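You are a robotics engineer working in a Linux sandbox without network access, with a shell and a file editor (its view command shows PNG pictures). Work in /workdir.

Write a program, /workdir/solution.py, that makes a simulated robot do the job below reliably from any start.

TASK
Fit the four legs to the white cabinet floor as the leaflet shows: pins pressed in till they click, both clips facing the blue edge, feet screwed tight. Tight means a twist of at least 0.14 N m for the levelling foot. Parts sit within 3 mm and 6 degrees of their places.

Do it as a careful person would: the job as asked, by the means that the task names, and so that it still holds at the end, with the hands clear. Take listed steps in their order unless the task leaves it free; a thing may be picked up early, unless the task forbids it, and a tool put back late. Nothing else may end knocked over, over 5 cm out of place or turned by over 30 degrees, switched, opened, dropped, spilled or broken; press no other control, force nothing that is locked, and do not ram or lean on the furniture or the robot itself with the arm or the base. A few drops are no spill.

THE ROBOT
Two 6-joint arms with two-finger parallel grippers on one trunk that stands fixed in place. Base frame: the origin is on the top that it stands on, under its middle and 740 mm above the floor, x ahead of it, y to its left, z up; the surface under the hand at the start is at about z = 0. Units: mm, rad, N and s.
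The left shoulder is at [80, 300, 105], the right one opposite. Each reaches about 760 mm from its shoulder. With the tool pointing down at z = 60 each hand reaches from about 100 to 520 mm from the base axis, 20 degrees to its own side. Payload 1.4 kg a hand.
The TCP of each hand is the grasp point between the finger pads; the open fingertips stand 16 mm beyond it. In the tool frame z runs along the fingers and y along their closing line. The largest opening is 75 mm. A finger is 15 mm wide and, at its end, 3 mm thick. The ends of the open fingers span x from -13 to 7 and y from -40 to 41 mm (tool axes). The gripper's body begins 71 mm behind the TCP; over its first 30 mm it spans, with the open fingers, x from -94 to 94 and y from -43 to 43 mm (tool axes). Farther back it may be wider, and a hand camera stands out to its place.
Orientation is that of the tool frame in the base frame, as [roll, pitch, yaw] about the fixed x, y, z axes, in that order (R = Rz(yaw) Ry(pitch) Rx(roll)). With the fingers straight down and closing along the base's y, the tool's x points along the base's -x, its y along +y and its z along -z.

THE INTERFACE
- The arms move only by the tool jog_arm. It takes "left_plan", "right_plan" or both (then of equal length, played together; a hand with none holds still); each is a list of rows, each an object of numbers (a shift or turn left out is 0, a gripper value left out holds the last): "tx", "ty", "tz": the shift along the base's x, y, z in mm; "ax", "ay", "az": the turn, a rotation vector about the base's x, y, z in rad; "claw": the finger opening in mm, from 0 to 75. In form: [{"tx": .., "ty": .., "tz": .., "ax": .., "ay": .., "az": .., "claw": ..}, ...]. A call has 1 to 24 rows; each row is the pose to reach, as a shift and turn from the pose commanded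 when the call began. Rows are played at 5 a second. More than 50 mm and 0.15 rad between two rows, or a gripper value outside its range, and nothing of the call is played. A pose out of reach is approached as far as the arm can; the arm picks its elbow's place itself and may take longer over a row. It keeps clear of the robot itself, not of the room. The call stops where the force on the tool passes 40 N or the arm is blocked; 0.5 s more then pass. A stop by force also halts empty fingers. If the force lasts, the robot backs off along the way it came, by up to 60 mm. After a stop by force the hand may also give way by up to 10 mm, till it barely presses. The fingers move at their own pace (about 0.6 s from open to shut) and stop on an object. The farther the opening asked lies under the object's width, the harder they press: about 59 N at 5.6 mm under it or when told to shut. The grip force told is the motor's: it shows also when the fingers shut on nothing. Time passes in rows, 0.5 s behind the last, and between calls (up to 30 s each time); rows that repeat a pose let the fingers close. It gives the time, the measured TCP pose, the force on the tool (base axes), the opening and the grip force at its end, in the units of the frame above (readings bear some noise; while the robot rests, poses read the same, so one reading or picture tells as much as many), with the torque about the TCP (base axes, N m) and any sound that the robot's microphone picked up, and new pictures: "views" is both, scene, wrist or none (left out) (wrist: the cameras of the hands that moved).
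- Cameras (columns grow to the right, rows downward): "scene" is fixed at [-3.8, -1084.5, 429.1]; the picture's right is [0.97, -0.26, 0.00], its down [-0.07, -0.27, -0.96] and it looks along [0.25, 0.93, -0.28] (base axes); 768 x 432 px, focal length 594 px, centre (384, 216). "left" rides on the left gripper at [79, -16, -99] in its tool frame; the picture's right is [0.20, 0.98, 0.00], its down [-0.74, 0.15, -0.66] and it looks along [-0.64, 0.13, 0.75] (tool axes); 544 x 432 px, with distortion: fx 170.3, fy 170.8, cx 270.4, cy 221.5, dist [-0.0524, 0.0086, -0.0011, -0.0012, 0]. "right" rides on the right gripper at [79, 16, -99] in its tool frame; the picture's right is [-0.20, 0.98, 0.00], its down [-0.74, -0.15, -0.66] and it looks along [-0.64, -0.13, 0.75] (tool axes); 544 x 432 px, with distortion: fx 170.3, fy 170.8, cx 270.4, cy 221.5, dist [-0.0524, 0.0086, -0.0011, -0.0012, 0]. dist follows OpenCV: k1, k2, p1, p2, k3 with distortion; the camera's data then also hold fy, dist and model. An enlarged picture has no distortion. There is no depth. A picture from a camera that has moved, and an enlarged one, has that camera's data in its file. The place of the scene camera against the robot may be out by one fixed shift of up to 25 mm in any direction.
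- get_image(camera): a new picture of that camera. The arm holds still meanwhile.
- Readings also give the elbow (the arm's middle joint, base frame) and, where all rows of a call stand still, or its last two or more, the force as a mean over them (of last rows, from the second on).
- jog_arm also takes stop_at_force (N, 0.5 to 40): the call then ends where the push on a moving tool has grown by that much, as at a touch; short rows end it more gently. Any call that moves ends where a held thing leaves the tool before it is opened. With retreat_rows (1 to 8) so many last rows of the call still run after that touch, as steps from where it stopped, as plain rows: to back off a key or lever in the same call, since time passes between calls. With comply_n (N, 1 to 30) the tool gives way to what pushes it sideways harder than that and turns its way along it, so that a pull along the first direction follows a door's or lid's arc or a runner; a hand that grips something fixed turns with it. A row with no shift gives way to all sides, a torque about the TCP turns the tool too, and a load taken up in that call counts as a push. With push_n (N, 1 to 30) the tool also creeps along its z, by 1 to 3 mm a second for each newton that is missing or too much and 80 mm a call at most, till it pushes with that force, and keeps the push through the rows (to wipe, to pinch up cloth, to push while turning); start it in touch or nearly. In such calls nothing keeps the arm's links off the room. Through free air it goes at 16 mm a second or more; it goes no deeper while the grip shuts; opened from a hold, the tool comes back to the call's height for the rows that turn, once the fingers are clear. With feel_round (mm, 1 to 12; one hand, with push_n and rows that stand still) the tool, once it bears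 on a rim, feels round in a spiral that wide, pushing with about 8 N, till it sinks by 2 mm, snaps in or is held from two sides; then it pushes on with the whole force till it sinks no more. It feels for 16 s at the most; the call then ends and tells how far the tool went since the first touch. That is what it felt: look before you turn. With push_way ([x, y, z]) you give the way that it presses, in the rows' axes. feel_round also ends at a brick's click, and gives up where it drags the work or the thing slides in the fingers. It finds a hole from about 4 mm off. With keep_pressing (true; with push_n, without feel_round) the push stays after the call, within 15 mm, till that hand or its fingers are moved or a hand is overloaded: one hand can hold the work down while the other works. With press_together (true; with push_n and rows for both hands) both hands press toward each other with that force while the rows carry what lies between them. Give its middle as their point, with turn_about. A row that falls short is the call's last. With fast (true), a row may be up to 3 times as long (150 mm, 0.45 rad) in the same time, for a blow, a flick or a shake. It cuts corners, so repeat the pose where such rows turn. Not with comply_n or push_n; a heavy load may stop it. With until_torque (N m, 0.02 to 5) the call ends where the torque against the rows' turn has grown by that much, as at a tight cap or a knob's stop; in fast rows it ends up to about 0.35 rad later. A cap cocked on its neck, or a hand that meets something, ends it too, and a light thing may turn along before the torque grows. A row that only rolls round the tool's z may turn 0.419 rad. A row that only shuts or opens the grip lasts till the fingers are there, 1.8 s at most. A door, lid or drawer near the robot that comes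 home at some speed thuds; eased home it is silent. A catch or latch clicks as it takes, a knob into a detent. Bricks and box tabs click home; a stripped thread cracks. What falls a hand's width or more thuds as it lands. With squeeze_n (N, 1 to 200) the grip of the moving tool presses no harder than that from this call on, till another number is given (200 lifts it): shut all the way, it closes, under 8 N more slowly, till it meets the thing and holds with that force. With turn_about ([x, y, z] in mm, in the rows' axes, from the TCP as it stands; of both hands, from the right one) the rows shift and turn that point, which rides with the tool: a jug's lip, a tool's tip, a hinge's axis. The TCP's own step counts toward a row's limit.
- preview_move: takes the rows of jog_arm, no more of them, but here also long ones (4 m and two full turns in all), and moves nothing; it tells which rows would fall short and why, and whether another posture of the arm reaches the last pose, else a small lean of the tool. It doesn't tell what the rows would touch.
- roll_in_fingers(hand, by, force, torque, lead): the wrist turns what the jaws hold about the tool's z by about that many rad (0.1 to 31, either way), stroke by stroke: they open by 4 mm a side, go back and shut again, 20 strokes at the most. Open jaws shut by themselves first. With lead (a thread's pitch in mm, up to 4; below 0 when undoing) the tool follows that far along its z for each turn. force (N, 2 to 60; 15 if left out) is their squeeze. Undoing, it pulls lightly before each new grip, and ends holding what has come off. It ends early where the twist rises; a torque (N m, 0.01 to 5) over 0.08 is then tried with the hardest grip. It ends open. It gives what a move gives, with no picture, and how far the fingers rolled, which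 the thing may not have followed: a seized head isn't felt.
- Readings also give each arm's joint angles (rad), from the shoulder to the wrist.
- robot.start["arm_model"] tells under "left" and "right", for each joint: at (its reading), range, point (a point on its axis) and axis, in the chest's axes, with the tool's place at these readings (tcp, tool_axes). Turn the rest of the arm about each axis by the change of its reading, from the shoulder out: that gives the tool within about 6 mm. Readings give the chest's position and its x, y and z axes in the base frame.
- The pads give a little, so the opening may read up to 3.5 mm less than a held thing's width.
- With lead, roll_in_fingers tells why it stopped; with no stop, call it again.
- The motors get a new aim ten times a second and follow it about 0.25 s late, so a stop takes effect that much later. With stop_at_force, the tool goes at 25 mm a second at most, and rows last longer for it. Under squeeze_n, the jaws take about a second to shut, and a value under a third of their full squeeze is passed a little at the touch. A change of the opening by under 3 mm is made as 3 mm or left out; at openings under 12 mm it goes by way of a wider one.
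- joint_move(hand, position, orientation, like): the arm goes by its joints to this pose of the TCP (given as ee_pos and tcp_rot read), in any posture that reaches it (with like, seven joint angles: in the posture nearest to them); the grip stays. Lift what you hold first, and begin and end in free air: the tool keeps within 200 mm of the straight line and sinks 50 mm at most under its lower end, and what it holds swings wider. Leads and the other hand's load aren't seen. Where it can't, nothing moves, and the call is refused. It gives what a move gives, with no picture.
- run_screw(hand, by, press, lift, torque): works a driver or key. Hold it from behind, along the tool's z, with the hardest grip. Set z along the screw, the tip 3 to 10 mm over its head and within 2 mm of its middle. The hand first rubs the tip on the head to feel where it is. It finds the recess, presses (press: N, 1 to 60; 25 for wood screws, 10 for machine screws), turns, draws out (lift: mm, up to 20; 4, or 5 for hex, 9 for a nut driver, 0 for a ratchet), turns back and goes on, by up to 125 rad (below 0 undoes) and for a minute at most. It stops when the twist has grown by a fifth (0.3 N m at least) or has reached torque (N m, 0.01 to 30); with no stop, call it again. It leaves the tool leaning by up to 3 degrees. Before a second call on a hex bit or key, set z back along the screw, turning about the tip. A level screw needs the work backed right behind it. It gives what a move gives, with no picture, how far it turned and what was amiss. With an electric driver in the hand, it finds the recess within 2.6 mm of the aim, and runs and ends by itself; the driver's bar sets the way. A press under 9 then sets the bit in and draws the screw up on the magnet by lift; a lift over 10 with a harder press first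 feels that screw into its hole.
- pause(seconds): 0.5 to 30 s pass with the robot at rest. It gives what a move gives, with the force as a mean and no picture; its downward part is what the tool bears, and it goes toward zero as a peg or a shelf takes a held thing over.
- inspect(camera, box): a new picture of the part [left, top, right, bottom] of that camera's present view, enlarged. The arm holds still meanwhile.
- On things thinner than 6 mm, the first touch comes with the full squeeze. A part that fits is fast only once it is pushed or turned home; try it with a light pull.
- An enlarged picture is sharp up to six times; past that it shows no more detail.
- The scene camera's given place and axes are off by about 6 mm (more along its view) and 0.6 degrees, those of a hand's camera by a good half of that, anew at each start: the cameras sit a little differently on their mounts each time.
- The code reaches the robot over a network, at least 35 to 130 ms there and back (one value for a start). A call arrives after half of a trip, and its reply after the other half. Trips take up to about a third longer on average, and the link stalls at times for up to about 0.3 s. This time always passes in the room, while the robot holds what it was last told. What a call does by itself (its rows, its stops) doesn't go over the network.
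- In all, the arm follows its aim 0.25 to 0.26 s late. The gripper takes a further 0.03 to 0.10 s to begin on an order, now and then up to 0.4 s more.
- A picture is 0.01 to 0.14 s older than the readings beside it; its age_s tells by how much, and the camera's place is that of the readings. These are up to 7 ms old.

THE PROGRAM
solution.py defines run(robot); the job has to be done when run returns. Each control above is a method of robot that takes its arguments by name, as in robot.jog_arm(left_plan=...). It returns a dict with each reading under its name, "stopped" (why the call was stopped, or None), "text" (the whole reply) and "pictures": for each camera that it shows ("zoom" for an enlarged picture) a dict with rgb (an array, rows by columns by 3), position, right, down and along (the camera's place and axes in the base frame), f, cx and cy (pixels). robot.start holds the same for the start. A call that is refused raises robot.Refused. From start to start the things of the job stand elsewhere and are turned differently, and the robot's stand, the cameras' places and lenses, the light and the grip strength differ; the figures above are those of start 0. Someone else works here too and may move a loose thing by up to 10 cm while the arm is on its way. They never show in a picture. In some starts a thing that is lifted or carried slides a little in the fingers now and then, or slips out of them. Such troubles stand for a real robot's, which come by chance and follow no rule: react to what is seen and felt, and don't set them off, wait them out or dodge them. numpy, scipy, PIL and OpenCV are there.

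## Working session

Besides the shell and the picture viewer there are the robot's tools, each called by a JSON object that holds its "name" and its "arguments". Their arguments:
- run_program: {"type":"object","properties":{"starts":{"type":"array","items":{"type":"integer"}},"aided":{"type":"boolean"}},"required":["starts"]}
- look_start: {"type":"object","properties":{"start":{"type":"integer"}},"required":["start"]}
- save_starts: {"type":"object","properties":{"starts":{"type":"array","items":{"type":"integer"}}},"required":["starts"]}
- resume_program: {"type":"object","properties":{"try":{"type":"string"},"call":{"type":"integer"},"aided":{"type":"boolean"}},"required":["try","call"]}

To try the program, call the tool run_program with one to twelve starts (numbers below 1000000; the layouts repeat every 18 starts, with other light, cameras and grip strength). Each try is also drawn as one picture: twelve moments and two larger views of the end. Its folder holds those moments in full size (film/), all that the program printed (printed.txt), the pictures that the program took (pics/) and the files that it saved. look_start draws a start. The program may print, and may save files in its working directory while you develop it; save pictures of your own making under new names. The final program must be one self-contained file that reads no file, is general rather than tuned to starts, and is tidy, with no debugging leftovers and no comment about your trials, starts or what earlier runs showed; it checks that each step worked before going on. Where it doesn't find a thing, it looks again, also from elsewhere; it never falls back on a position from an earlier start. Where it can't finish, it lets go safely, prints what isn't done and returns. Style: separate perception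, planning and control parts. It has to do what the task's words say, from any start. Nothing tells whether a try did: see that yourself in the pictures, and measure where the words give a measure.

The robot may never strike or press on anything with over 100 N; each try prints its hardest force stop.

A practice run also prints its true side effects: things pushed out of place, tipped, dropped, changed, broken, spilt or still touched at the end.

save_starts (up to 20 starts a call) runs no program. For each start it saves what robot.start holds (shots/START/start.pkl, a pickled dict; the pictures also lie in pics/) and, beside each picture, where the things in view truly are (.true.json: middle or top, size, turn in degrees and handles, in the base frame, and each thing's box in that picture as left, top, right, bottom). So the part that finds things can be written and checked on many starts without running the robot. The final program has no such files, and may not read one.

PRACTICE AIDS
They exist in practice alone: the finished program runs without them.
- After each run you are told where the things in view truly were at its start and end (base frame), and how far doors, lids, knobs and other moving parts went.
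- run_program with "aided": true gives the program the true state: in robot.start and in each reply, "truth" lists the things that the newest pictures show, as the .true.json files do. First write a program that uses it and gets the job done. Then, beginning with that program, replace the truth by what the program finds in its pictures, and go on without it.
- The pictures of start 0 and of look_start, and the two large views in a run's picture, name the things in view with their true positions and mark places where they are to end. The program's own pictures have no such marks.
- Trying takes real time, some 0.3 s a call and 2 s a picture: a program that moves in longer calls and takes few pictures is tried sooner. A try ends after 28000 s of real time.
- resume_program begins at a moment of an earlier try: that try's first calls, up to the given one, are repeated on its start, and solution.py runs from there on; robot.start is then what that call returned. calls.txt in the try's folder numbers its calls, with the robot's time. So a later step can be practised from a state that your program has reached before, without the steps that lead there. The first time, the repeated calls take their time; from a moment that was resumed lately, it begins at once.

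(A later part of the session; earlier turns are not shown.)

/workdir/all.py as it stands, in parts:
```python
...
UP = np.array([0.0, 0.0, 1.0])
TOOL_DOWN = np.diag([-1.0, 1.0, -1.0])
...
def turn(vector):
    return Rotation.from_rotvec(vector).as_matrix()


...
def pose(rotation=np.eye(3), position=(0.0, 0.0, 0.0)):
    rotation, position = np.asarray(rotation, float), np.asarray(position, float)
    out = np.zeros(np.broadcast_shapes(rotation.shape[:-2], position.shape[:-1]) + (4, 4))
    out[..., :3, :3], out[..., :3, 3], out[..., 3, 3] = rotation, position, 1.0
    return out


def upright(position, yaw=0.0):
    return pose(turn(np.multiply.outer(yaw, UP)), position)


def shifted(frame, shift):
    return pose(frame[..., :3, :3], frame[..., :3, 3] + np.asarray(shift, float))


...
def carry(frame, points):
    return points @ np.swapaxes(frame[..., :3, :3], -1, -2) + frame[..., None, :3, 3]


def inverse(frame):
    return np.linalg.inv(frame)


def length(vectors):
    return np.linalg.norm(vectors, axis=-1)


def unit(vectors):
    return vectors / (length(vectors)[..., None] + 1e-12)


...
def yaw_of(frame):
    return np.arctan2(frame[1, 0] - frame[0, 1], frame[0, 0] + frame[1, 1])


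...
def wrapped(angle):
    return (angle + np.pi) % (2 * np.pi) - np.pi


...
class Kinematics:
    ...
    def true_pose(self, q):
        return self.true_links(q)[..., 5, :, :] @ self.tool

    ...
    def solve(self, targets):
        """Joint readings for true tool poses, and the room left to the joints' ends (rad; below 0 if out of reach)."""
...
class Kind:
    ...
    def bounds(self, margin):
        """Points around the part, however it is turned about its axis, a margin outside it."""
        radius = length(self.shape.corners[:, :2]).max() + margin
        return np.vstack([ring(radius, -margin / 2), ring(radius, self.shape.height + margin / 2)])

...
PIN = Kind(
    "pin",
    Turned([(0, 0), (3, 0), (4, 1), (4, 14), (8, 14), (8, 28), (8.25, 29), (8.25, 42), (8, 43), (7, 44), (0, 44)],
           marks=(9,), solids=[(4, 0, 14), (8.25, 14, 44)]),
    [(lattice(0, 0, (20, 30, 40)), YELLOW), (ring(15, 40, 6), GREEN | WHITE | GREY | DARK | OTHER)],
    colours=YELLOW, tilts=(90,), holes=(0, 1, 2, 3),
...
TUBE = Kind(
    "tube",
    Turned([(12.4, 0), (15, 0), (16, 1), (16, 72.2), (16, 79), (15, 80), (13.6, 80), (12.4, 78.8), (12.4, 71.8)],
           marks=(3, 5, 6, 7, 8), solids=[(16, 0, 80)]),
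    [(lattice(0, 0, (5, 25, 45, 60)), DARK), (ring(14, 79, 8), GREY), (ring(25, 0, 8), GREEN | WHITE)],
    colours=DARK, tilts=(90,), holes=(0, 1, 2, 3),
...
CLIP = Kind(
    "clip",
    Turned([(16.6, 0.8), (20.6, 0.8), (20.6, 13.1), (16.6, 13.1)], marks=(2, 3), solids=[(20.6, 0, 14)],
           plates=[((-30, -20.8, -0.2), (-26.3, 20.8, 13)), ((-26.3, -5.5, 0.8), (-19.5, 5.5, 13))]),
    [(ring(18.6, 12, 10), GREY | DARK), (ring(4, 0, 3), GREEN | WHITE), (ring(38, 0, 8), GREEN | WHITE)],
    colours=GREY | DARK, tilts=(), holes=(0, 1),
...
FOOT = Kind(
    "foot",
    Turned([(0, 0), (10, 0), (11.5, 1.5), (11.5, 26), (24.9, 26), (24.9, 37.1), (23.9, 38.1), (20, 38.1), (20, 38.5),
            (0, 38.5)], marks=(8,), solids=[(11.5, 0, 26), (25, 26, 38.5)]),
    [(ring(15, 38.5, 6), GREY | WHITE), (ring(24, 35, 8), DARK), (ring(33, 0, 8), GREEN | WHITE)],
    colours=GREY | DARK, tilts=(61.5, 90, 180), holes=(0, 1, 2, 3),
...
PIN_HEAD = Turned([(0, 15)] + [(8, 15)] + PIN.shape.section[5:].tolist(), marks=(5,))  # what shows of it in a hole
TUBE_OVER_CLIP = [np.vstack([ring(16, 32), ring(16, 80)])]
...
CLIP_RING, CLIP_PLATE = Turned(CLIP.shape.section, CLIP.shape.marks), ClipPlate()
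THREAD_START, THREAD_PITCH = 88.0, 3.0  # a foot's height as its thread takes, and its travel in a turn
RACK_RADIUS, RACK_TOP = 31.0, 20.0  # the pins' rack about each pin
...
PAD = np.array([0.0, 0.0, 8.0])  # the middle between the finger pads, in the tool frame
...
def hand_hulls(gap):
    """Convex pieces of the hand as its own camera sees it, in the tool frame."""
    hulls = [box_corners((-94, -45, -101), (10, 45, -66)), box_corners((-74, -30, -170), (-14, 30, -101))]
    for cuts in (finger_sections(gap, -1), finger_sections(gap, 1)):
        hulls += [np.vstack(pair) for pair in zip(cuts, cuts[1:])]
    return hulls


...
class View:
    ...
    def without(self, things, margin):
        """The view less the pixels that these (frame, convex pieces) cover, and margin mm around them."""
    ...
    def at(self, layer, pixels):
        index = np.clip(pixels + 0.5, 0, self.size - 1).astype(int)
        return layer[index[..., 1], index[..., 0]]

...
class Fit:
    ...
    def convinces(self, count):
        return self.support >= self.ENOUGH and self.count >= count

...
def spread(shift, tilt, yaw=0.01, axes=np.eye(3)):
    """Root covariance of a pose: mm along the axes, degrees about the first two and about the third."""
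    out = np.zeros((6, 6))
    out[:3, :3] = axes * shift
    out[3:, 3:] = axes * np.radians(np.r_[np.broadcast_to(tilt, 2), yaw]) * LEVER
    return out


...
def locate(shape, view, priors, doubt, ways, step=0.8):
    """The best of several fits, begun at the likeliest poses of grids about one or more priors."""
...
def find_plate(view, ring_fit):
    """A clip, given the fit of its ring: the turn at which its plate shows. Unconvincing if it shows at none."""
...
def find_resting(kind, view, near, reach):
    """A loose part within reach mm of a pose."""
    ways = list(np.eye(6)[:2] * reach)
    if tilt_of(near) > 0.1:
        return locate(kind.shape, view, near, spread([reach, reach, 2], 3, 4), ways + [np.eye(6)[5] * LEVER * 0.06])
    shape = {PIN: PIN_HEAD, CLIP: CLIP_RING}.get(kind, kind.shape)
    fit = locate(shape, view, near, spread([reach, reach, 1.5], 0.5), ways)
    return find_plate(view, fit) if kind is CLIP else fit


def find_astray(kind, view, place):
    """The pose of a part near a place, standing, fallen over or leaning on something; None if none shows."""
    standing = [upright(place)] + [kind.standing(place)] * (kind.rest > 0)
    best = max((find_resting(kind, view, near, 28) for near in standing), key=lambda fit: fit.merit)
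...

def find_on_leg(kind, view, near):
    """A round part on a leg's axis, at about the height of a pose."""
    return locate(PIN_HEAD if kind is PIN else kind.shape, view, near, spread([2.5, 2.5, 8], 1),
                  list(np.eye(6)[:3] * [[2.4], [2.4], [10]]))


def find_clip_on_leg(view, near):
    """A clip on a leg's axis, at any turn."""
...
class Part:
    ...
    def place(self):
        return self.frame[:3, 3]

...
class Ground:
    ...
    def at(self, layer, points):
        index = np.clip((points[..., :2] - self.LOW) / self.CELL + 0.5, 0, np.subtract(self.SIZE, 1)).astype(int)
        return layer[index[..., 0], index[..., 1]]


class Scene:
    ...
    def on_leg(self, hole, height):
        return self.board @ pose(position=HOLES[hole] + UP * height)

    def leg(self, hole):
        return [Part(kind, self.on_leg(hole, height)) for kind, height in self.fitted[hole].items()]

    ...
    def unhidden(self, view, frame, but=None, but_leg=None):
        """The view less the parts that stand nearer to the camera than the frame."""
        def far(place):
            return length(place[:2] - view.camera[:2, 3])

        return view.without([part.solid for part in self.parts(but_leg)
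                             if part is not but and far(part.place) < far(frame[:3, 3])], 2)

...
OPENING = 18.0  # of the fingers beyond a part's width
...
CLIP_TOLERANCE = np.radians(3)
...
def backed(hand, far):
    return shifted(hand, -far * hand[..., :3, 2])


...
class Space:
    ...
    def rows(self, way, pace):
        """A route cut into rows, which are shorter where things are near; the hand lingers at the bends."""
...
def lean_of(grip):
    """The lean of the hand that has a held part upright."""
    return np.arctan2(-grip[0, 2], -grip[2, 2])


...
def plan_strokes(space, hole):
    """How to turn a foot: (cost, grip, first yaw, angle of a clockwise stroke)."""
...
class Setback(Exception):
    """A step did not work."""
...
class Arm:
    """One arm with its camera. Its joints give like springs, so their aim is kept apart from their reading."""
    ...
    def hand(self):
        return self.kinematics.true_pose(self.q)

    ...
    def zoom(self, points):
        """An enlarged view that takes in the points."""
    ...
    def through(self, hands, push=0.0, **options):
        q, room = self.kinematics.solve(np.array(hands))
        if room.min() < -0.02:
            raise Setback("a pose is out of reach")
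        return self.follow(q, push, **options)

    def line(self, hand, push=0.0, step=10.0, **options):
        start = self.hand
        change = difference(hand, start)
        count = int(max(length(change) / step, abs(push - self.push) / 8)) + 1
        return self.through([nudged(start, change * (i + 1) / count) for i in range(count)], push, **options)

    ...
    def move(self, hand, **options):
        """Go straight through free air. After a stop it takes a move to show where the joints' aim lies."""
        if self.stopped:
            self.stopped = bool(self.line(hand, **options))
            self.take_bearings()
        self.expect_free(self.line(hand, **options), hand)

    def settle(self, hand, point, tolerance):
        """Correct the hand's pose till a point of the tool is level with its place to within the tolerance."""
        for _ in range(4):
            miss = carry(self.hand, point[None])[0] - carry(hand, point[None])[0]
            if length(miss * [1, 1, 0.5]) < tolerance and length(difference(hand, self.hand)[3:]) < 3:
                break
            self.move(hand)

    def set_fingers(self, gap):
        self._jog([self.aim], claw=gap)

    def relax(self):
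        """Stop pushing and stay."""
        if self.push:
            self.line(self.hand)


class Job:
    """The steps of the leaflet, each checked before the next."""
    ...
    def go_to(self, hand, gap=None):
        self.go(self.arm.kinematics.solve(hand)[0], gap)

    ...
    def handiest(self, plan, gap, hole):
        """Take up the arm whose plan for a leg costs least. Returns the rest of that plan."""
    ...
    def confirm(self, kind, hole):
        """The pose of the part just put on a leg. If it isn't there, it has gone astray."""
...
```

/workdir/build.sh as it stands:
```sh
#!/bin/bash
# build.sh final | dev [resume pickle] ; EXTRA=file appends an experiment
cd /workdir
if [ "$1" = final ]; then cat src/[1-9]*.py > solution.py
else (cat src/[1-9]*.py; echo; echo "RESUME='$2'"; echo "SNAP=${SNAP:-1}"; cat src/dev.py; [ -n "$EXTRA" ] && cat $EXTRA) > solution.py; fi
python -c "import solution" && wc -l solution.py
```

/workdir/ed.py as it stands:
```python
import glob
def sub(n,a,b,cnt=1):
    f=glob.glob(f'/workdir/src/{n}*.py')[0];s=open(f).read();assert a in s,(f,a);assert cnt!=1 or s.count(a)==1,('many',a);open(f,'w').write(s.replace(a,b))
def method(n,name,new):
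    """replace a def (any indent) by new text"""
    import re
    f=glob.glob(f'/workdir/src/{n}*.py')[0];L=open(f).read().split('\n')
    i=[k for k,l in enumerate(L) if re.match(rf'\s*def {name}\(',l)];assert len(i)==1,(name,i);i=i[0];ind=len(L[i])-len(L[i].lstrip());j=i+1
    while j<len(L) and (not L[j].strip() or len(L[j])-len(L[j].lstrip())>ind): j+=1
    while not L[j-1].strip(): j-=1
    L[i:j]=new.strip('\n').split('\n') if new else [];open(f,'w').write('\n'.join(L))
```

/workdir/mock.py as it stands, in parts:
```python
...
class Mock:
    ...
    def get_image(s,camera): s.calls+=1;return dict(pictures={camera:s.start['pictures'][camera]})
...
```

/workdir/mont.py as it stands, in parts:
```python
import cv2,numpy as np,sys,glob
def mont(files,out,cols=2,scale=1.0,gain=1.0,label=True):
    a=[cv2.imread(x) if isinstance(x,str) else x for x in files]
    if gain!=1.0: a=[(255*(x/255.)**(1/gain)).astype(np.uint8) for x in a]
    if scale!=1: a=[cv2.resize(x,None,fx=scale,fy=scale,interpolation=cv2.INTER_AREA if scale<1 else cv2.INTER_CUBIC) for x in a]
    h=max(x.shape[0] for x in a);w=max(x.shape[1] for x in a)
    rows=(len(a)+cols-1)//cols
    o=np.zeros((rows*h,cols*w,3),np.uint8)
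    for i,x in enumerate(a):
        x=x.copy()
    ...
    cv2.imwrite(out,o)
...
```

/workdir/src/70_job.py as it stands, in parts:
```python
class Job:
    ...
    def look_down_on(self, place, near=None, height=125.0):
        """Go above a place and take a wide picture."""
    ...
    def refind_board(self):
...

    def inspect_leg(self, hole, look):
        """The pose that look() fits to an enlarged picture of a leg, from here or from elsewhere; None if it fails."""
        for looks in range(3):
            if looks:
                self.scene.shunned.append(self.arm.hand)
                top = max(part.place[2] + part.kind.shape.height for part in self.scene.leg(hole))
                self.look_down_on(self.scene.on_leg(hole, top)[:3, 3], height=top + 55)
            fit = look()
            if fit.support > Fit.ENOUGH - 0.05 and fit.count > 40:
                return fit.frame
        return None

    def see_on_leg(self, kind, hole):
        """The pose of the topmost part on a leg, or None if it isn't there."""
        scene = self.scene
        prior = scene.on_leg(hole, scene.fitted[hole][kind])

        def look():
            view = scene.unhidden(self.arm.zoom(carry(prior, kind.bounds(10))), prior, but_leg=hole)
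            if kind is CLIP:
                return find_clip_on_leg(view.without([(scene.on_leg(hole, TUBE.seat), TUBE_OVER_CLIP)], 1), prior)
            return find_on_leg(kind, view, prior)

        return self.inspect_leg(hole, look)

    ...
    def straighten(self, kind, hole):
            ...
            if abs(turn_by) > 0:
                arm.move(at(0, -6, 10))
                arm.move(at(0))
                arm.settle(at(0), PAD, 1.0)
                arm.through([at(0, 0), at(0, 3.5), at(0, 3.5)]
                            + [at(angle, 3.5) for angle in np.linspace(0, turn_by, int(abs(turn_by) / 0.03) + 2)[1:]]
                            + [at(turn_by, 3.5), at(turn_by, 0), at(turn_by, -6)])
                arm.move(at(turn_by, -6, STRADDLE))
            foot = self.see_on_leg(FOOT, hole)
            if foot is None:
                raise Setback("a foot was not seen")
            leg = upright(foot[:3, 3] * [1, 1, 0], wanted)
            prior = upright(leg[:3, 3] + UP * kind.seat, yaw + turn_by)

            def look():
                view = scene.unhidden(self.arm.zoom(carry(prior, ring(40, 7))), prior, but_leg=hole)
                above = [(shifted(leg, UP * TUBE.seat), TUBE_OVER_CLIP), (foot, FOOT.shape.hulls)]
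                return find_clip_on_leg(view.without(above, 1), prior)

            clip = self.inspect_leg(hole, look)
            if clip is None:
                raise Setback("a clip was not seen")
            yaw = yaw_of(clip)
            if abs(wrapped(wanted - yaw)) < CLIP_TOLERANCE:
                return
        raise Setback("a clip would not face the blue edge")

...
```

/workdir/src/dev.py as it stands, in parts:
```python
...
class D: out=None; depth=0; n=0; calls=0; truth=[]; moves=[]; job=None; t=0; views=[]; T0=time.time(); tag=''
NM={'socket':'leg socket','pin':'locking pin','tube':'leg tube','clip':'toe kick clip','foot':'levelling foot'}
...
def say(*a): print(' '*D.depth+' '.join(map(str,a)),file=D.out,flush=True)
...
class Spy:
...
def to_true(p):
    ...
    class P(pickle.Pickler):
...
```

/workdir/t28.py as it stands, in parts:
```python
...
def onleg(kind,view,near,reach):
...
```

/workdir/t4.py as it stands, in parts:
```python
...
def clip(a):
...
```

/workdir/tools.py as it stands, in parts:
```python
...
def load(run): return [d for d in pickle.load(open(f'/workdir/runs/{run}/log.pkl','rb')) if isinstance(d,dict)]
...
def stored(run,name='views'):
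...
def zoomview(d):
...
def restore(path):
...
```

```bash
cd /workdir && cat > p13.py <<'EOF'
from ed import *
method('30','find_on_leg','''
def find_on_leg(kind, view, near):
    """A part on a leg, at about the place and height of a pose; a clip at any turn."""
    reach = np.array([6.4, 6.4, 4 if kind is CLIP else 10])
    fit = locate(SOUGHT.get(kind, kind.shape), view, near, spread(0.75 * reach, 1), np.eye(6)[:3] * reach[:, None])
    return find_plate(view, fit) if kind is CLIP else fit
''')
method('30','find_clip_on_leg','')
sub('30','''    return find_plate(view, fit) if kind is CLIP else fit




def find_held''','''    return find_plate(view, fit) if kind is CLIP else fit


def find_held''')
sub('30','''    shape = {PIN: PIN_HEAD, CLIP: CLIP_RING}.get(kind, kind.shape)
    fit = locate(shape, view, near,''','''    fit = locate(SOUGHT.get(kind, kind.shape), view, near,''')
sub('20','''THREAD_START, THREAD_PITCH =''','''SOUGHT = {PIN: PIN_HEAD, CLIP: CLIP_RING}  # by which these are found when upright
THREAD_START, THREAD_PITCH =''')
method('70','inspect_leg','')
method('70','see_on_leg','''
    def look_at_leg(self, kind, hole):
        """Fit a part of a leg to an enlarged picture."""
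        scene, heights = self.scene, self.scene.fitted[hole]
        prior = scene.on_leg(hole, heights[kind])
        view = scene.unhidden(self.arm.zoom(carry(prior, kind.bounds(10))), prior, but_leg=hole)
        if kind is CLIP:
            feet = [part.solid for part in scene.leg(hole) if part.kind is FOOT]
            view = view.without([(scene.on_leg(hole, TUBE.seat), TUBE_OVER_CLIP)] + feet, 1)
        return find_on_leg(kind, view, prior)

    def see_on_leg(self, kind, hole):
        """The pose of a part on a leg, seen from here or else from other sides; None if it isn't there."""
        for looks in range(5):
            if looks:
                self.scene.shunned.append(self.arm.hand)
                if looks == 3:
                    self.refind_board()
                top = max(part.place[2] + part.kind.shape.height for part in self.scene.leg(hole))
                self.look_down_on(self.scene.on_leg(hole, top)[:3, 3], height=top + 55)
            fit = self.look_at_leg(kind, hole)
            if fit.convinces(40):
                return fit.frame
        return None
''')
EOF
cp -r src old/src_v9; python p13.py; grep -n "making sure of a leg" -A8 src/70_job.py | head -20
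cat > t29.py <<'EOF'
from tools import *
V=[d for d in pickle.load(open('tmp/onleg.pkl','rb')) if d['name']=='clip']
rng=np.random.default_rng(0);rows=[]
for d in V[int(sys.argv[1])::2]:
    d['image']=cv2.imdecode(d['image'],1);v=zoomview(d);p=d['prior'];a=rng.uniform(0,6.3);off=np.array([np.cos(a),np.sin(a),0])
    T=[x for x in d['truth'] if x['name']=='toe kick clip'];B=[x for x in d['truth'] if x['name']=='cabinet floor']
    t=min(T,key=lambda x:length(np.array(x['centre'][:2])-p[:2,3]),default=None)
    job=restore(sorted(glob.glob(f"runs/0[23][90]_start{d['run']}/job*.pkl"))[-1])
    want=t['yaw']-B[0]['yaw'] if t and B and length(np.array(t['centre'][:2])-p[:2,3])<30 else np.nan
    for o in 0,3:
        f=find_on_leg(CLIP,v,shifted(p,off*o));rows.append((d['run'],d['n'],d['arg'],o,f.convinces(40),f.support,np.degrees(yaw_of(f.frame)-yaw_of(job.scene.board))-want,f.frame[2,3]))
pickle.dump(rows,open(f'tmp/t29_{sys.argv[1]}.pkl','wb'))
EOF
(OMP_NUM_THREADS=1 python t29.py 0 & OMP_NUM_THREADS=1 python t29.py 1; wait); python - <<'EOF'
import pickle,numpy as np
np.set_printoptions(precision=2,suppress=True,linewidth=190)
R=pickle.load(open('/workdir/tmp/t29_0.pkl','rb'))+pickle.load(open('/workdir/tmp/t29_1.pkl','rb'))
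for arg in 'clip','foot':
  for o in 0,3:
    A=np.array([r[4:] for r in R if r[2]==arg and r[3]==o],float);ok=A[:,0]>0;print(arg,o,len(A),'ok',ok.sum(),'yaw err',np.nanpercentile(A[ok,2],[0,5,50,95,100]),'z',np.percentile(A[ok,3],[0,5,50,95,100]))
print([(r[0],r[1],r[3],round(r[5],2),round(r[6],1),round(r[7],1)) for r in R if r[4] and abs(r[6])>2])
EOF
```

```text
376:    # ---- making sure of a leg
377-
378-
379-    def look_at_leg(self, kind, hole):
380-        """Fit a part of a leg to an enlarged picture."""
381-        scene, heights = self.scene, self.scene.fitted[hole]
382-        prior = scene.on_leg(hole, heights[kind])
383-        view = scene.unhidden(self.arm.zoom(carry(prior, kind.bounds(10))), prior, but_leg=hole)
384-        if kind is CLIP:
clip 0 53 ok 51 yaw err [-1.02 -0.58  0.1   1.04  1.17] z [40.79 41.34 41.93 42.36 42.68]
clip 3 53 ok 51 yaw err [-1.01 -0.58  0.1   1.04  1.17] z [40.79 41.34 41.93 42.37 42.69]
foot 0 82 ok 81 yaw err [-1.65 -1.24 -0.2   0.97  1.24] z [40.45 40.76 41.59 42.42 42.75]
foot 3 82 ok 78 yaw err [-1.65 -1.33 -0.19  0.97  1.24] z [40.45 40.73 41.53 42.35 42.6 ]
[]
```

```bash
cd /workdir && cat > t30.py <<'EOF'
from tools import *
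V=[d for d in pickle.load(open('tmp/onleg.pkl','rb')) if d['name']=='clip']
rng=np.random.default_rng(1);rows=[]
for d in V[int(sys.argv[1])::2]:
    d['image']=cv2.imdecode(d['image'],1);v=zoomview(d);p=d['prior'];a=rng.uniform(0,6.3);off=np.array([np.cos(a),np.sin(a),0])
    T=[x for x in d['truth'] if x['name']=='toe kick clip'];B=[x for x in d['truth'] if x['name']=='cabinet floor']
    t=min(T,key=lambda x:length(np.array(x['centre'][:2])-p[:2,3]),default=None)
    job=restore(sorted(glob.glob(f"runs/0[23][90]_start{d['run']}/job*.pkl"))[-1])
    want=t['yaw']-B[0]['yaw'] if t and B and length(np.array(t['centre'][:2])-p[:2,3])<30 else np.nan
    v.hidden[:]=0;v=v.without([(v.hand,hand_hulls(75 if d['arg']=='foot' else 53.7))],.6);c=d['frame'] if d['support']>.45 else p
    for o,m in (2,1),(4,1),(2,2),(4,2):
        q=upright(c[:3,3]*[1,1,0]+off*o+UP*41.5);at=lambda z:shifted(q,UP*(z-41.5))
        w=v.without([(at(TUBE.seat),TUBE_OVER_CLIP)]+[(at(FOOT.seat),FOOT.shape.hulls)]*(d['arg']=='foot'),m)
        f=find_on_leg(CLIP,w,q);rows.append((d['run'],d['n'],d['arg'],(o,m),f.convinces(40),f.support,np.degrees(yaw_of(f.frame)-yaw_of(job.scene.board))-want,f.frame[2,3],length(f.frame[:2,3]-c[:2,3])))
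pickle.dump(rows,open(f'tmp/t29_{sys.argv[1]}.pkl','wb'))
EOF
(OMP_NUM_THREADS=1 python t30.py 0 & OMP_NUM_THREADS=1 python t30.py 1; wait); python - <<'EOF'
import pickle,numpy as np
np.set_printoptions(precision=2,suppress=True,linewidth=190)
R=pickle.load(open('/workdir/tmp/t29_0.pkl','rb'))+pickle.load(open('/workdir/tmp/t29_1.pkl','rb'))
for arg in 'clip','foot':
  for o in (2,1),(4,1),(2,2),(4,2):
    A=np.array([r[4:] for r in R if r[2]==arg and r[3]==o],float);ok=A[:,0]>0;print(arg,o,len(A),'ok',ok.sum(),'yaw err',np.nanpercentile(A[ok,2],[0,5,50,95,100]),'z',np.percentile(A[ok,3],[0,50,100]),'lat',np.percentile(A[ok,4],[95,100]))
print([(r[0],r[1],r[3],round(r[5],2),round(r[6],1),round(r[7],1)) for r in R if r[4] and abs(r[6])>2])
EOF
```

```text
clip (2, 1) 53 ok 49 yaw err [-1.07 -0.61  0.1   1.04  1.16] z [40.76 41.98 42.8 ] lat [2.7  3.12]
clip (4, 1) 53 ok 48 yaw err [-1.07 -0.62  0.06  1.06  1.16] z [40.73 42.   42.61] lat [2.73 3.06]
clip (2, 2) 53 ok 50 yaw err [-0.91 -0.66  0.05  1.05  1.16] z [40.66 42.03 43.39] lat [2.68 3.07]
clip (4, 2) 53 ok 41 yaw err [-1.09 -0.62  0.02  1.09  1.14] z [40.64 42.07 42.8 ] lat [2.97 3.09]
foot (2, 1) 82 ok 80 yaw err [-2.01 -1.47 -0.25  0.78  1.48] z [40.24 41.45 42.68] lat [0.64 0.79]
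foot (4, 1) 82 ok 80 yaw err [-2.13 -1.28 -0.3   0.65  1.32] z [40.11 41.25 42.39] lat [0.36 0.66]
foot (2, 2) 82 ok 79 yaw err [-1.55 -1.45 -0.25  0.92  1.48] z [39.46 41.41 42.72] lat [0.65 0.79]
foot (4, 2) 82 ok 61 yaw err [-2.13 -1.51 -0.31  0.52  0.94] z [39.63 41.23 42.67] lat [0.51 0.81]
[('306', 181, (4, 1), np.float32(0.56), np.float64(-2.1), np.float64(41.1)), ('306', 181, (4, 2), np.float32(0.56), np.float64(-2.1), np.float64(41.1)), ('367', 156, (2, 1), np.float32(0.59), np.float64(-2.0), np.float64(41.1))]
```

```bash
cd /workdir && cat > p14.py <<'EOF'
from ed import *
sub('70','''making sure of a leg


''','''making sure of a leg

''')
s=open('src/70_job.py').read();a=s.index("            foot = self.see_on_leg(FOOT, hole)\n");b=s.index("            if abs(wrapped(wanted - yaw)) < CLIP_TOLERANCE")
s=s[:a]+'''            clip = self.see_on_leg(kind, hole)
            if clip is None:
                raise Setback("a clip was not seen")
            leg, yaw = upright(clip[:3, 3] * [1, 1, 0], wanted), yaw_of(clip)
'''+s[b:]
open('src/70_job.py','w').write(s)
sub('dev',"'inspect_leg'","'look_at_leg'")
EOF
python p14.py; sed -n '/def straighten/,/the whole job/p' src/70_job.py; grep -n "push [23][0-9]\.\|screw" runs/030_start376/out.txt | cut -c1-150 | head -50
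```

```text
    def straighten(self, kind, hole):
        """Drag a clip round with the inner face of one finger, till its plate faces the blue edge."""
        scene, wanted = self.scene, yaw_of(self.scene.board)
        leg, yaw = scene.on_leg(hole, 0), wanted
        for _ in range(12):
            turn_by = np.clip(wrapped(wanted - yaw), -0.4, 0.4)
            hold, = self.handiest(lambda space: plan_drag(space, leg, yaw, yaw + turn_by), WIDEST, hole)
            arm = self.arm

            def at(angle, inward=-4.0, rise=0.0):
                return upright(leg[:3, 3] + UP * rise, yaw + angle) @ shifted(hold, [inward, 0, 0])

            self.go_to(at(0, -6, STRADDLE), WIDEST)
            if abs(turn_by) > 0:
                arm.move(at(0, -6, 10))
                arm.move(at(0))
                arm.settle(at(0), PAD, 1.0)
                arm.through([at(0, 0), at(0, 3.5), at(0, 3.5)]
                            + [at(angle, 3.5) for angle in np.linspace(0, turn_by, int(abs(turn_by) / 0.03) + 2)[1:]]
                            + [at(turn_by, 3.5), at(turn_by, 0), at(turn_by, -6)])
                arm.move(at(turn_by, -6, STRADDLE))
            clip = self.see_on_leg(kind, hole)
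            if clip is None:
                raise Setback("a clip was not seen")
            leg, yaw = upright(clip[:3, 3] * [1, 1, 0], wanted), yaw_of(clip)
            if abs(wrapped(wanted - yaw)) < CLIP_TOLERANCE:
                return
        raise Setback("a clip would not face the blue edge")

    # ---- the whole job
690: screw 3 [c389 t636 r1009]
791: screw 2 [c471 t783 r1409]
847:  ~4 [413.7 -17.5 111.3]y100 miss [-2.3 -4.  -6.7 -1.8  1.2 -0. ] push 29.21591610511965 F [ 1.4  0.9 28.3] Tz 0.03 gap 48.2   
848:  ~18 [407.  -10.6 110.2]y-18 miss [-4.5 -2.4 -0.1 -1.3  1.3  1.7] push 29.21591610511965 F [-0.3 -1.  30. ] Tz 0.04 gap 48.1   
853:  ~4 [414.  -17.7 108.9]y99 miss [-2.  -4.1 -8.2 -1.9  1.1 -0.3] push 29.204345882389052 F [ 0.9  2.2 27.3] Tz 0.0 gap 49.0   
854:  ~18 [407.4 -10.2 108.7]y-18 miss [-4.1 -2.   0.8 -1.5  1.1  1.4] push 29.204345882389052 F [ 0.1 -0.4 30.5] Tz 0.08 gap 49.0   
859:  ~4 [413.2 -17.  108.2]y100 miss [-2.8 -3.4 -8.5 -1.9  1.3 -0. ] push 29.23068438809949 F [ 1.9  1.  27.3] Tz 0.03 gap 48.2   
860:  ~18 [406.8  -9.9 108.2]y-18 miss [-4.7 -1.7  1.  -1.5  1.3  1.7] push 29.23068438809949 F [-2.  -2.8 30.2] Tz 0.01 gap 48.2   
865:  ~4 [414.  -19.  109.3]y99 miss [-1.9 -5.5 -7.4 -1.7  0.9 -0.5] push 29.22335593066481 F [ 0.5  1.2 27.3] Tz 0.0 gap 48.8   
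866:  ~18 [412.9 -13.9 118.3]y78 miss [ 1.4 -5.7 10.   0.1 -1.2 97.5] push 29.22335593066481 F [-4.  -1.9 -0.9] Tz -0.03 gap 48.8   stopped in row 4 (
872:  ~4 [413.1 -18.  108.7]y99 miss [-2.9 -4.5 -8.  -1.8  1.  -0.2] push 29.23481618228771 F [ 1.8  1.2 27.3] Tz 0.07 gap 49.0   
873:  ~18 [407.6  -9.1 108.5]y-18 miss [-3.9 -0.9  0.7 -1.5  0.7  1.7] push 29.23481618228771 F [-1.3 -0.7 30.2] Tz 0.05 gap 49.0   
878:  ~4 [413.7 -17.8 108.7]y99 miss [-2.2 -4.3 -8.  -1.8  1.1 -0.2] push 29.2293551625377 F [-1.7 -0.8 25.8] Tz 0.04 gap 48.5   
879:  ~18 [407.   -8.5 108.6]y-18 miss [-4.5 -0.3  0.9 -1.5  0.9  1.4] push 29.2293551625377 F [-2.2 -3.  28. ] Tz 0.01 gap 48.5   
884:  ~4 [412.7 -16.7 108.7]y100 miss [-3.3 -3.2 -8.  -1.7  1.2 -0. ] push 29.219577852371113 F [ 0.5  0.  27.3] Tz 0.07 gap 48.6   
885:  ~18 [406.3  -8.5 108.6]y-18 miss [-5.2 -0.3  0.9 -1.3  1.2  1.8] push 29.219577852371113 F [-2.  -1.9 29.4] Tz 0.02 gap 48.6   
890:  ~4 [413.8 -16.8 108.8]y100 miss [-2.2 -3.3 -7.9 -1.7  1.   0. ] push 29.188653436968814 F [ 1.   1.3 28.6] Tz 0.07 gap 49.0   
891:  ~18 [413.5 -12.1 117.5]y76 miss [ 2.  -3.9  9.7  0.2 -1.6 96.2] push 29.188653436968814 F [-1.2 -1.7  0.3] Tz 0.0 gap 49.0   stopped in row 5 (r
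897:  ~4 [413.4 -17.1 107.1]y99 miss [-2.6 -3.5 -9.6 -2.1  1.2 -0.1] push 29.243488659018205 F [ 2.7  1.1 27.1] Tz 0.06 gap 49.0   
898:  ~18 [407.1  -8.  106.1]y-18 miss [-4.4  0.2  0.  -1.2  1.2  1.4] push 29.243488659018205 F [-2.7 -1.4 29.3] Tz 0.01 gap 48.8   
910: screw 2 [c582 t991 r2137]
918:  ~4 [411.7 -16.8 107.7]y79 miss [ -2.1  -5.7 -10.2  -2.1   1.   -0.5] push 29.121486260722595 F [ 0.1 -0.1 26.3] Tz 0.05 gap 48.3   
919:  ~15 [407.7  -8.3 108.1]y-18 miss [-3.1 -2.5  1.3 -1.7  0.9  1.6] push 29.121486260722595 F [-0.1 -0.9 30.2] Tz 0.06 gap 48.3   
924:  ~4 [410.8 -16.4 108.2]y79 miss [-3.1 -5.3 -8.9 -2.   1.  -0.4] push 29.1354250064217 F [-2.1 -1.  25.7] Tz 0.02 gap 48.0   
925:  ~15 [406.6  -9.2 108.6]y-18 miss [-4.2 -3.5  1.2 -1.6  1.   1.5] push 29.1354250064217 F [-1.3 -2.6 29.7] Tz 0.03 gap 48.0   
930:  ~4 [411.3 -17.1 107.2]y79 miss [-2.6 -6.  -9.5 -2.   1.1 -0.4] push 29.19029395436358 F [-0.5  0.4 27. ] Tz 0.03 gap 48.6   
931:  ~15 [407.8  -7.1 107.3]y-18 miss [-3.  -1.3  1.  -1.4  0.9  1.2] push 29.19029395436358 F [-2.1 -1.8 29. ] Tz 0.03 gap 48.6   
936:  ~4 [410.9 -15.5 108.3]y80 miss [-3.  -4.4 -8.4 -1.9  1.2 -0. ] push 29.114752376803956 F [-1.4 -1.2 26.5] Tz 0.05 gap 49.0   
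937:  ~15 [407.1  -7.5 108.5]y-18 miss [-3.6 -1.7  1.1 -1.5  0.8  1.5] push 29.114752376803956 F [-0.7 -1.5 31.2] Tz 0.05 gap 49.0   
942:  ~4 [411.3 -15.6 107.7]y80 miss [-2.6 -4.5 -9.  -1.8  0.8 -0.1] push 29.073915872773703 F [ 1.3  0.  27.5] Tz 0.05 gap 49.0   
943:  ~15 [408.2  -8.4 107.8]y-18 miss [-2.6 -2.6  1.  -1.9  0.8  1.6] push 29.073915872773703 F [ 0.6 -1.6 29.3] Tz 0.02 gap 49.0   
948:  ~4 [411.4 -15.1 107.4]y80 miss [-2.5 -4.  -9.3 -1.8  1.1 -0.3] push 29.08551712440872 F [ 0.4 -0.6 26.7] Tz 0.05 gap 48.7   
949:  ~15 [407.9  -8.3 107.6]y-18 miss [-2.9 -2.5  1.1 -1.7  0.8  1.5] push 29.08551712440872 F [-0.3 -2.2 29.2] Tz 0.08 gap 48.7   
954:  ~4 [411.4 -15.8 108.4]y80 miss [-2.5 -4.7 -8.3 -1.9  1.1 -0.3] push 29.10743446406847 F [ 1.1  0.8 27.6] Tz -0.03 gap 48.1   
955:  ~15 [412.2 -11.7 117.9]y66 miss [ 1.4 -5.9 10.4 -0.2 -1.7 86.1] push 29.10743446406847 F [-3.  -2.6 -1.5] Tz 0.0 gap 48.1   stopped in row 3 (ri
961:  ~4 [411.4 -15.5 108.1]y80 miss [-2.5 -4.4 -8.6 -1.7  0.9 -0.2] push 29.034118846217783 F [ 1.2  1.2 26.5] Tz 0.05 gap 49.0   
962:  ~15 [408.2  -7.8 108.6]y-18 miss [-2.6 -2.   1.3 -1.6  0.5  1.4] push 29.034118846217783 F [-0.9 -1.7 29.4] Tz 0.04 gap 49.0   
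967:  ~4 [411.2 -15.8 108.6]y80 miss [-2.7 -4.7 -8.1 -1.8  1.1 -0.2] push 29.08815304062469 F [ 3.1  0.6 29.5] Tz 0.02 gap 49.1   
968:  ~15 [412.3  -9.7 118.3]y62 miss [ 1.5 -3.9 10.5  0.3 -1.5 82. ] push 29.08815304062469 F [-2.2 -2.1 -1.5] Tz 0.0 gap 49.1   stopped in row 4 (ri
974:  ~4 [411.  -16.2 109.6]y79 miss [-2.9 -5.1 -7.1 -1.8  1.  -0.3] push 29.105604844888383 F [ 2.1  2.2 30.6] Tz -0.01 gap 48.3   
975:  ~15 [412.9 -10.7 119.4]y67 miss [ 2.1 -4.9 10.7 -0.2 -1.8 86.5] push 29.105604844888383 F [-4.9 -2.7  0.1] Tz -0.01 gap 48.3   stopped in row 3 
1021: screw 1 [c674 t1159 r2635]
1119: screw 0 [c753 t1298 r3059]
```

```bash
cd /workdir && cat > t31.py <<'EOF'
from tools import *
y=lambda p:yaw_of(p@pose(TOOL_DOWN))
for run in sorted(glob.glob('runs/%s*'%sys.argv[1])):
    run=run[5:];job=restore(sorted(glob.glob(f'runs/{run}/job*.pkl'))[0]);K={a.side:a.kinematics for a in job.arms};out=[];key=None;after=False
    for m in stored(run,'moves'):
        if m['held'] or len(m['rows'])<3: continue
        k=K[m['side']];R=np.array(m['rows']);P=k.true_pose(R);turn_=wrapped(y(P[-1])-y(P[-2]))
        c=(P@np.r_[PAD,1])[:,:3]
        if np.ptp(c,axis=0).max()>6 or abs(turn_)<.08 or m['stop'] or m['push']<15: continue
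        h=k.true_pose(m['q']);ax=c[-1];H=upright(ax,-.01)@pose(position=-ax)@h;dq=(k.solve(H)[0]-k.solve(h)[0])/.01
        Q=(k.STIFFNESS*(m['aim']-m['q']))@dq;fr=(k.STIFFNESS*Arm.PLAY)@np.abs(dq)
        if key is None or length(key-ax[:2])>40: out.append(f'\n   {m["side"][0]} fr{fr:.2f}:');key=ax[:2]
        out.append(f'{"*" if m["push"]>25 else ""}{100*(Q-fr):.0f}')
    print(run,' '.join(out))
EOF
python t31.py 030_start376; python t31.py 030_start360; python t31.py 029_start306; python t31.py 029_start311;python t31.py 030_start362; python - <<'EOF'
from tools import *
d=stored('030_start376')[-1];print([x for x in d['truth'] if 'foot' in x['name']][:1])
EOF
```

```text
030_start376 
   l fr0.15: -17 -17 -4 -5 -16 -8 *-12 
   r fr0.65: -176 -70 -85 -190 -149 -122 -139 -113 *-56 *-147 *-175 *-106 *-203 *-130 *-200 *-159 *-68 *-193 *-126 *-171 *-162 *-111 
   l fr0.17: 13 16 16 10 14 *19 
   r fr0.14: -12 -17 -23 -18 -5 -22 *-19 *8
030_start360 
   l fr0.05: -3 -1 3 -1 -2 *-3 
   r fr0.31: -2 -9 -25 -43 -24 -25 4 -40 *14 *33 *45 *-24 
   l fr0.18: -10 -8 -9 -21 -13 *-8 
   r fr0.19: 4 -2 6 8 -6 *30
029_start306 
   l fr0.05: -3 6 -2 -1 2 *6 
   r fr0.32: -100 -79 -56 -12 -60 -8 -47 -2 *-46 *-45 *-41 *-26 *34 *59 *75 *61 *6 
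   l fr0.17: -17 9 -3 -3 -14 *7 
   r fr0.18: 3 3 -20 26 10 *32
029_start311 
   l fr0.19: 6 2 -10 5 -9 *27 
   r fr0.31: -48 -75 -43 -42 -56 -20 -68 *2 *-25 *-0 *79 *-19 *0 
   l fr0.17: 3 3 6 -10 -7 *-1 
   r fr0.19: -5 -8 8 1 -4 *16
030_start362 
   l fr0.17: -1 -20 1 8 -13 -8 -5 *1 
   l fr0.14: -10 -9 -19 -8 3 *4 *2 
   l fr0.18: 11 27 21 24 28 *27 *28 
   l fr0.15: 6 7 -2 25 8 10 0 4 6 *-4 *24
[{'name': 'levelling foot', 'centre': [234.0, -25.0, 98.0], 'size': [50.0, 49.0, 38.0], 'yaw': 164.0, 'tilt': 0, 'foot_top_z': [79.0, 118.0]}]
```

```bash
cd /workdir && ls runs/030_start376/job*.pkl | tail -4; grep -n "carry_out straighten" runs/030_start376/out.txt; cat > x4.py <<'EOF'
# experiment: thread angle against press force and torque
class Rig:
    def __init__(s,job,hole,only=None):
        s.job,s.hole,s.gap=job,hole,FOOT.width+OPENING
        ready=job.ready
        if only is not None: job.ready=[job.arms[only]]
        s.grip,s.first,s.sweep=job.handiest(lambda space: plan_strokes(space,hole),s.gap,hole);job.ready=ready
        s.arm=job.arm;s.axis=job.scene.on_leg(hole,0)[:3,3];s.h=FOOT.seat
        job.go_to(backed(s.at(0,THREAD_START),25),s.gap);s.axis=carry(job.confirm(FOOT,hole),UP[None]*FOOT.hold)[0]
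        job.go_to(backed(s.at(0,THREAD_START),25));s.arm.move(s.at(0));s.a=0.;s.zero=0;s.zero=s.theta()[0]
        say('RIG',hole,s.arm.side,'sweep',np.degrees(s.sweep),'lean',np.degrees(lean_of(s.grip)),'most',s.arm.strongest_push,s.theta())
    def at(s,a,h=None): return upright(s.axis*[1,1,0]+UP*(s.h if h is None else h),s.first-a)@inverse(s.grip)
    def theta(s):
        out={}
        for cam in s.arm.side,'scene':
            s.arm.robot.get_image(camera=cam);p=to_true(s.axis)
            for n in 'foot','tube','socket':
                for x in D.truth:
                    if x['name']==NM[n] and length(np.array(x['centre'][:2])-p[:2])<30: out[n]=x['yaw']
            if 'foot' in out and 'tube' in out: break
        f,t=out.get('foot',np.nan),out.get('tube',np.nan)
        return (t-f-s.zero+180)%360-180,t,out.get('socket')
    def arc(s,a,b,pace,h): return [s.at(x,h) for x in np.linspace(a,b,int(abs(b-a)/pace)+2)[1:]]
    def goto(s,a):
        if abs(a-s.a)>.01: s.arm.through(s.arc(s.a,a,.4,s.h),fast=True)
        s.a=a;s.arm.settle(s.at(a),PAD,2.)
    def stroke(s,F,a,b,pace=.12,side=None,steps=0,**k):
        arm=s.arm;s.goto(a);arm.set_fingers(0);F=min(F,arm.strongest_push);arm.line(s.at(a),F);T0=D.reply[arm.side+'_wrist_torque'][2];h=(arm.hand@s.grip)[2,3]
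        rows=s.arc(a,b,pace,h);sh=np.zeros(3)
        if side is not None:
            r=unit((s.axis*[1,1,0]-np.r_[arm.kinematics.base,0]));sh=side[0]*r+side[1]*np.cross(UP,r);arm.through([shifted(s.at(a,h),sh*x) for x in (.5,1)],F);rows=[shifted(x,sh) for x in rows]
        Fr=D.reply[arm.side+'_contact_force']
        if steps:
            for x in np.linspace(a,b,steps+1)[1:]:
                halted=arm.through([s.at(x,h)],F);r=D.reply;say('STEP',f'{np.degrees(x-a):.1f}',r[arm.side+'_wrist_torque'][2],r[arm.side+'_contact_force'],f'j6 {(arm.aim-arm.q)[5]*10:.3f}',s.theta())
                if halted: break
        else: halted=arm.through(rows,F,**k)
        T1=D.reply[arm.side+'_wrist_torque'][2];s.a=(s.first-yaw_of(arm.hand@s.grip)+.5)%(2*np.pi)-.5
        if side is not None and not halted: arm.through([shifted(s.at(b,h),sh*x) for x in (.5,0)],F)
        arm.relax();arm.set_fingers(s.gap)
        if arm.stopped: arm.move(s.at(s.a))
        say('STROKE',s.hole,f'F {F:.0f} {np.degrees(a):.0f}->{np.degrees(b):.0f} got {np.degrees(s.a):.0f}',side or '',k or '','read',Fr,'T',T0,T1,(halted or '')[:50],'theta',s.theta())
    def leave(s): s.arm.move(backed(s.at(s.a,THREAD_START),25))
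def work(s):
    for hole in 2,0:
        g=Rig(s,hole);A=np.radians(70)
        for _ in range(3):
            g.stroke(36,A,0)
            if g.theta()[0]<-25: break
        for F in 8,8,12,12,16,20,24,29,29,36: g.stroke(F,0,A)
        for side in (0,8),(8,0),(0,-14): g.stroke(29,0,A,side=side)
        g.leave()
    s.steps=[]
Job.work=work
EOF
EXTRA=x4.py ./build.sh dev /workdir/$(ls runs/030_start376/job*.pkl | tail -2 | head -1)
```

```text
runs/030_start376/job0651.pkl
runs/030_start376/job0734.pkl
runs/030_start376/job0823.pkl
runs/030_start376/job0837.pkl
1195:carry_out straighten clip 0 [c823 t1422 r3615]
1218:carry_out straighten clip 1 [c837 t1438 r3651]
2437 solution.py
```

{"name": "resume_program", "arguments": {"try": "030_start376", "call": 823, "aided": true}}

```text
start 376: the program ran to its end; ended at 1783 s after 261 calls; force stops 1, the hardest at 40 N; side effects: none; picture: runs/031_start376/film.png
truly, at the start (base frame, mm): cabinet floor middle [305.0, 68.0, 9.0], turned -84.0 degrees; leg socket middle [199.0, 274.0, 18.0], turned -91.0 degrees; leg tube middle [361.0, 292.0, 40.0], turned -92.0 degrees; toe kick clip middle [256.0, -144.0, 7.0], turned -87.0 degrees; leg socket middle [199.0, 365.0, 18.0], turned -97.0 degrees; leg tube middle [501.0, 221.0, 40.0], turned -88.0 degrees; toe kick clip middle [276.0, -248.0, 7.0], turned -83.0 degrees; leg socket middle [287.0, 266.0, 18.0], turned -94.0 degrees; leg tube middle [443.0, 280.0, 40.0], turned -91.0 degrees; leg socket middle [295.0, 342.0, 18.0], turned -108.0 degrees; leg tube middle [528.0, 327.0, 40.0], turned -99.0 degrees; locking pin middle [195.0, -116.0, 27.0], turned -90.0 degrees; levelling foot middle [346.0, -155.0, 19.0], turned -89.0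 degrees; locking pin middle [195.0, -162.0, 27.0], turned -90.0 degrees; levelling foot middle [348.0, -273.0, 19.0], turned -96.0 degrees; locking pin middle [195.0, -208.0, 27.0], turned -90.0 degrees
truly, at the end (base frame, mm): cabinet floor middle [307.0, 69.0, 9.0], turned -84.0 degrees; leg socket middle [214.0, 145.0, 25.0], turned -134.0 degrees; leg tube middle [214.0, 145.0, 63.0], turned -153.0 degrees; toe kick clip middle [209.0, 144.0, 49.0], turned -78.0 degrees; leg socket middle [233.0, -24.0, 25.0], turned -135.0 degrees; leg tube middle [402.0, -5.0, 63.0], turned -102.0 degrees; toe kick clip middle [231.0, -20.0, 49.0], turned -143.0 degrees; leg socket middle [402.0, -5.0, 25.0], turned -155.0 degrees; leg tube middle [234.0, -23.0, 63.0], turned 34.0 degrees; leg socket middle [383.0, 163.0, 25.0], turned -30.0 degrees; leg tube middle [383.0, 163.0, 63.0], turned -160.0 degrees; levelling foot middle [234.0, -23.0, 98.0], turned 125.0 degrees; levelling foot middle [214.0, 145.0, 98.0], turned -38.0 degrees; levelling foot middle [402.0, -5.0, 98.0], turned -58.0 degrees; red pipe middle [205.0, -363.0, 41.0], turned -90.0 degrees; blue pipe middle [255.0, -363.0, 41.0], turned -90.0 degrees
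All four legs are fitted.
```

```bash
cd /workdir; grep "RIG\|STROKE\|STEP\|SETBACK\|Trace" runs/031_start376/out.txt | cut -c1-210
```

```text
RIG 2 right sweep 119.99999999999999 lean 29.999999146226344 most 29.056704686491198 (0.0, -135.0, -158.0)
STROKE 2 F 29 70->0 got 1   read [0.3, 0.3, 26.8] T 0.02 -0.09  theta (0.0, -66.0, -128.0)
STROKE 2 F 29 70->0 got 1   read [-2.0, -1.8, 25.8] T 0.03 -0.06  theta (-1.0, 2.0, -111.0)
STROKE 2 F 29 70->0 got 1   read [1.3, 2.9, 28.6] T -0.01 -0.06  theta (-1.0, 72.0, -89.0)
STROKE 2 F 8 0->70 got 69   read [1.1, 1.0, 9.6] T 0.02 0.07  theta (0.0, 3.0, -92.0)
STROKE 2 F 8 0->70 got 69   read [-1.6, -0.1, 8.6] T 0.0 0.07  theta (0.0, -66.0, -94.0)
STROKE 2 F 12 0->70 got 69   read [1.2, 1.0, 12.9] T 0.04 0.07  theta (-1.0, -136.0, -94.0)
STROKE 2 F 12 0->70 got 69   read [2.0, 1.1, 13.4] T 0.03 0.07  theta (-1.0, 155.0, -95.0)
STROKE 2 F 16 0->70 got 69   read [-0.8, -1.4, 14.5] T -0.01 0.09  theta (0.0, 87.0, -97.0)
STROKE 2 F 20 0->70 got 69   read [1.6, 0.7, 21.1] T 0.03 0.08  theta (0.0, 18.0, -98.0)
STROKE 2 F 24 0->70 got 69   read [-1.3, -0.5, 24.6] T 0.02 0.13  theta (0.0, -51.0, -112.0)
STROKE 2 F 29 0->70 got 69   read [0.3, 0.8, 27.9] T 0.07 0.2  theta (-1.0, -120.0, -121.0)
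STROKE 2 F 29 0->70 got 69   read [1.2, 0.9, 28.1] T 0.05 0.24  theta (-1.0, 171.0, -132.0)
STROKE 2 F 29 0->70 got 68   read [0.4, 0.2, 28.0] T 0.03 0.18  theta (0.0, 103.0, -132.0)
STROKE 2 F 29 0->70 got 69 (0, 8)  read [1.6, -2.2, 30.3] T 0.05 0.11  theta (0.0, 34.0, -133.0)
STROKE 2 F 29 0->70 got 67 (8, 0)  read [-2.8, -2.3, 30.9] T 0.06 -0.04 stopped in row 12 (right hand): the arm was blocke theta (-1.0, -34.0, -133.0)
STROKE 2 F 29 0->70 got 67 (0, -14)  read [-2.3, 1.7, 27.3] T -0.01 0.2  theta (-1.0, -102.0, -155.0)
RIG 0 right sweep 150.0 lean 14.999999146226365 most 40.57981467715835 (0.0, 67.0, -80.0)
STROKE 0 F 36 70->0 got 64   read [0.1, -0.2, 33.1] T -0.04 0.0 stopped in row 3 (right hand): the force on the to theta (1.0, 73.0, -79.0)
STROKE 0 F 36 70->0 got 2   read [0.5, 0.0, 33.4] T -0.02 -0.08  theta (1.0, 141.0, -78.0)
STROKE 0 F 36 70->0 got 1   read [-0.1, 0.0, 32.3] T -0.01 -0.16  theta (1.0, -150.0, -77.0)
STROKE 0 F 8 0->70 got 70   read [1.9, 0.8, 8.4] T 0.04 0.0  theta (0.0, 140.0, -78.0)
STROKE 0 F 8 0->70 got 69   read [0.9, 0.9, 7.4] T 0.03 0.02  theta (0.0, 70.0, -79.0)
STROKE 0 F 12 0->70 got 69   read [0.9, 2.2, 14.1] T 0.01 0.05  theta (0.0, 0.0, -79.0)
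STROKE 0 F 12 0->70 got 69   read [-0.3, 0.3, 12.0] T 0.04 0.09  theta (0.0, -69.0, -80.0)
STROKE 0 F 16 0->70 got 69   read [-1.4, -0.9, 14.2] T 0.0 0.07  theta (0.0, -139.0, -80.0)
STROKE 0 F 20 0->70 got 69   read [1.5, 1.6, 20.9] T 0.02 0.11  theta (0.0, 152.0, -80.0)
STROKE 0 F 24 0->70 got 69   read [-0.4, 0.6, 22.2] T -0.01 0.05  theta (0.0, 83.0, -80.0)
STROKE 0 F 29 0->70 got 69   read [0.3, 0.5, 26.3] T 0.07 0.11  theta (0.0, 14.0, -81.0)
STROKE 0 F 29 0->70 got 69   read [-0.6, -0.6, 25.9] T 0.1 0.12  theta (0.0, -55.0, -81.0)
STROKE 0 F 36 0->70 got 68   read [0.0, 0.9, 33.9] T 0.09 0.21  theta (5.0, -119.0, -84.0)
STROKE 0 F 29 0->70 got 69 (0, 8)  read [1.1, 1.1, 30.8] T 0.04 0.22  theta (5.0, 172.0, -95.0)
STROKE 0 F 29 0->70 got 69 (8, 0)  read [-1.9, -3.2, 29.8] T 0.05 0.08  theta (5.0, 103.0, -113.0)
STROKE 0 F 29 0->70 got 68 (0, -14)  read [-0.4, 2.7, 29.9] T 0.06 0.15  theta (5.0, 34.0, -135.0)
```

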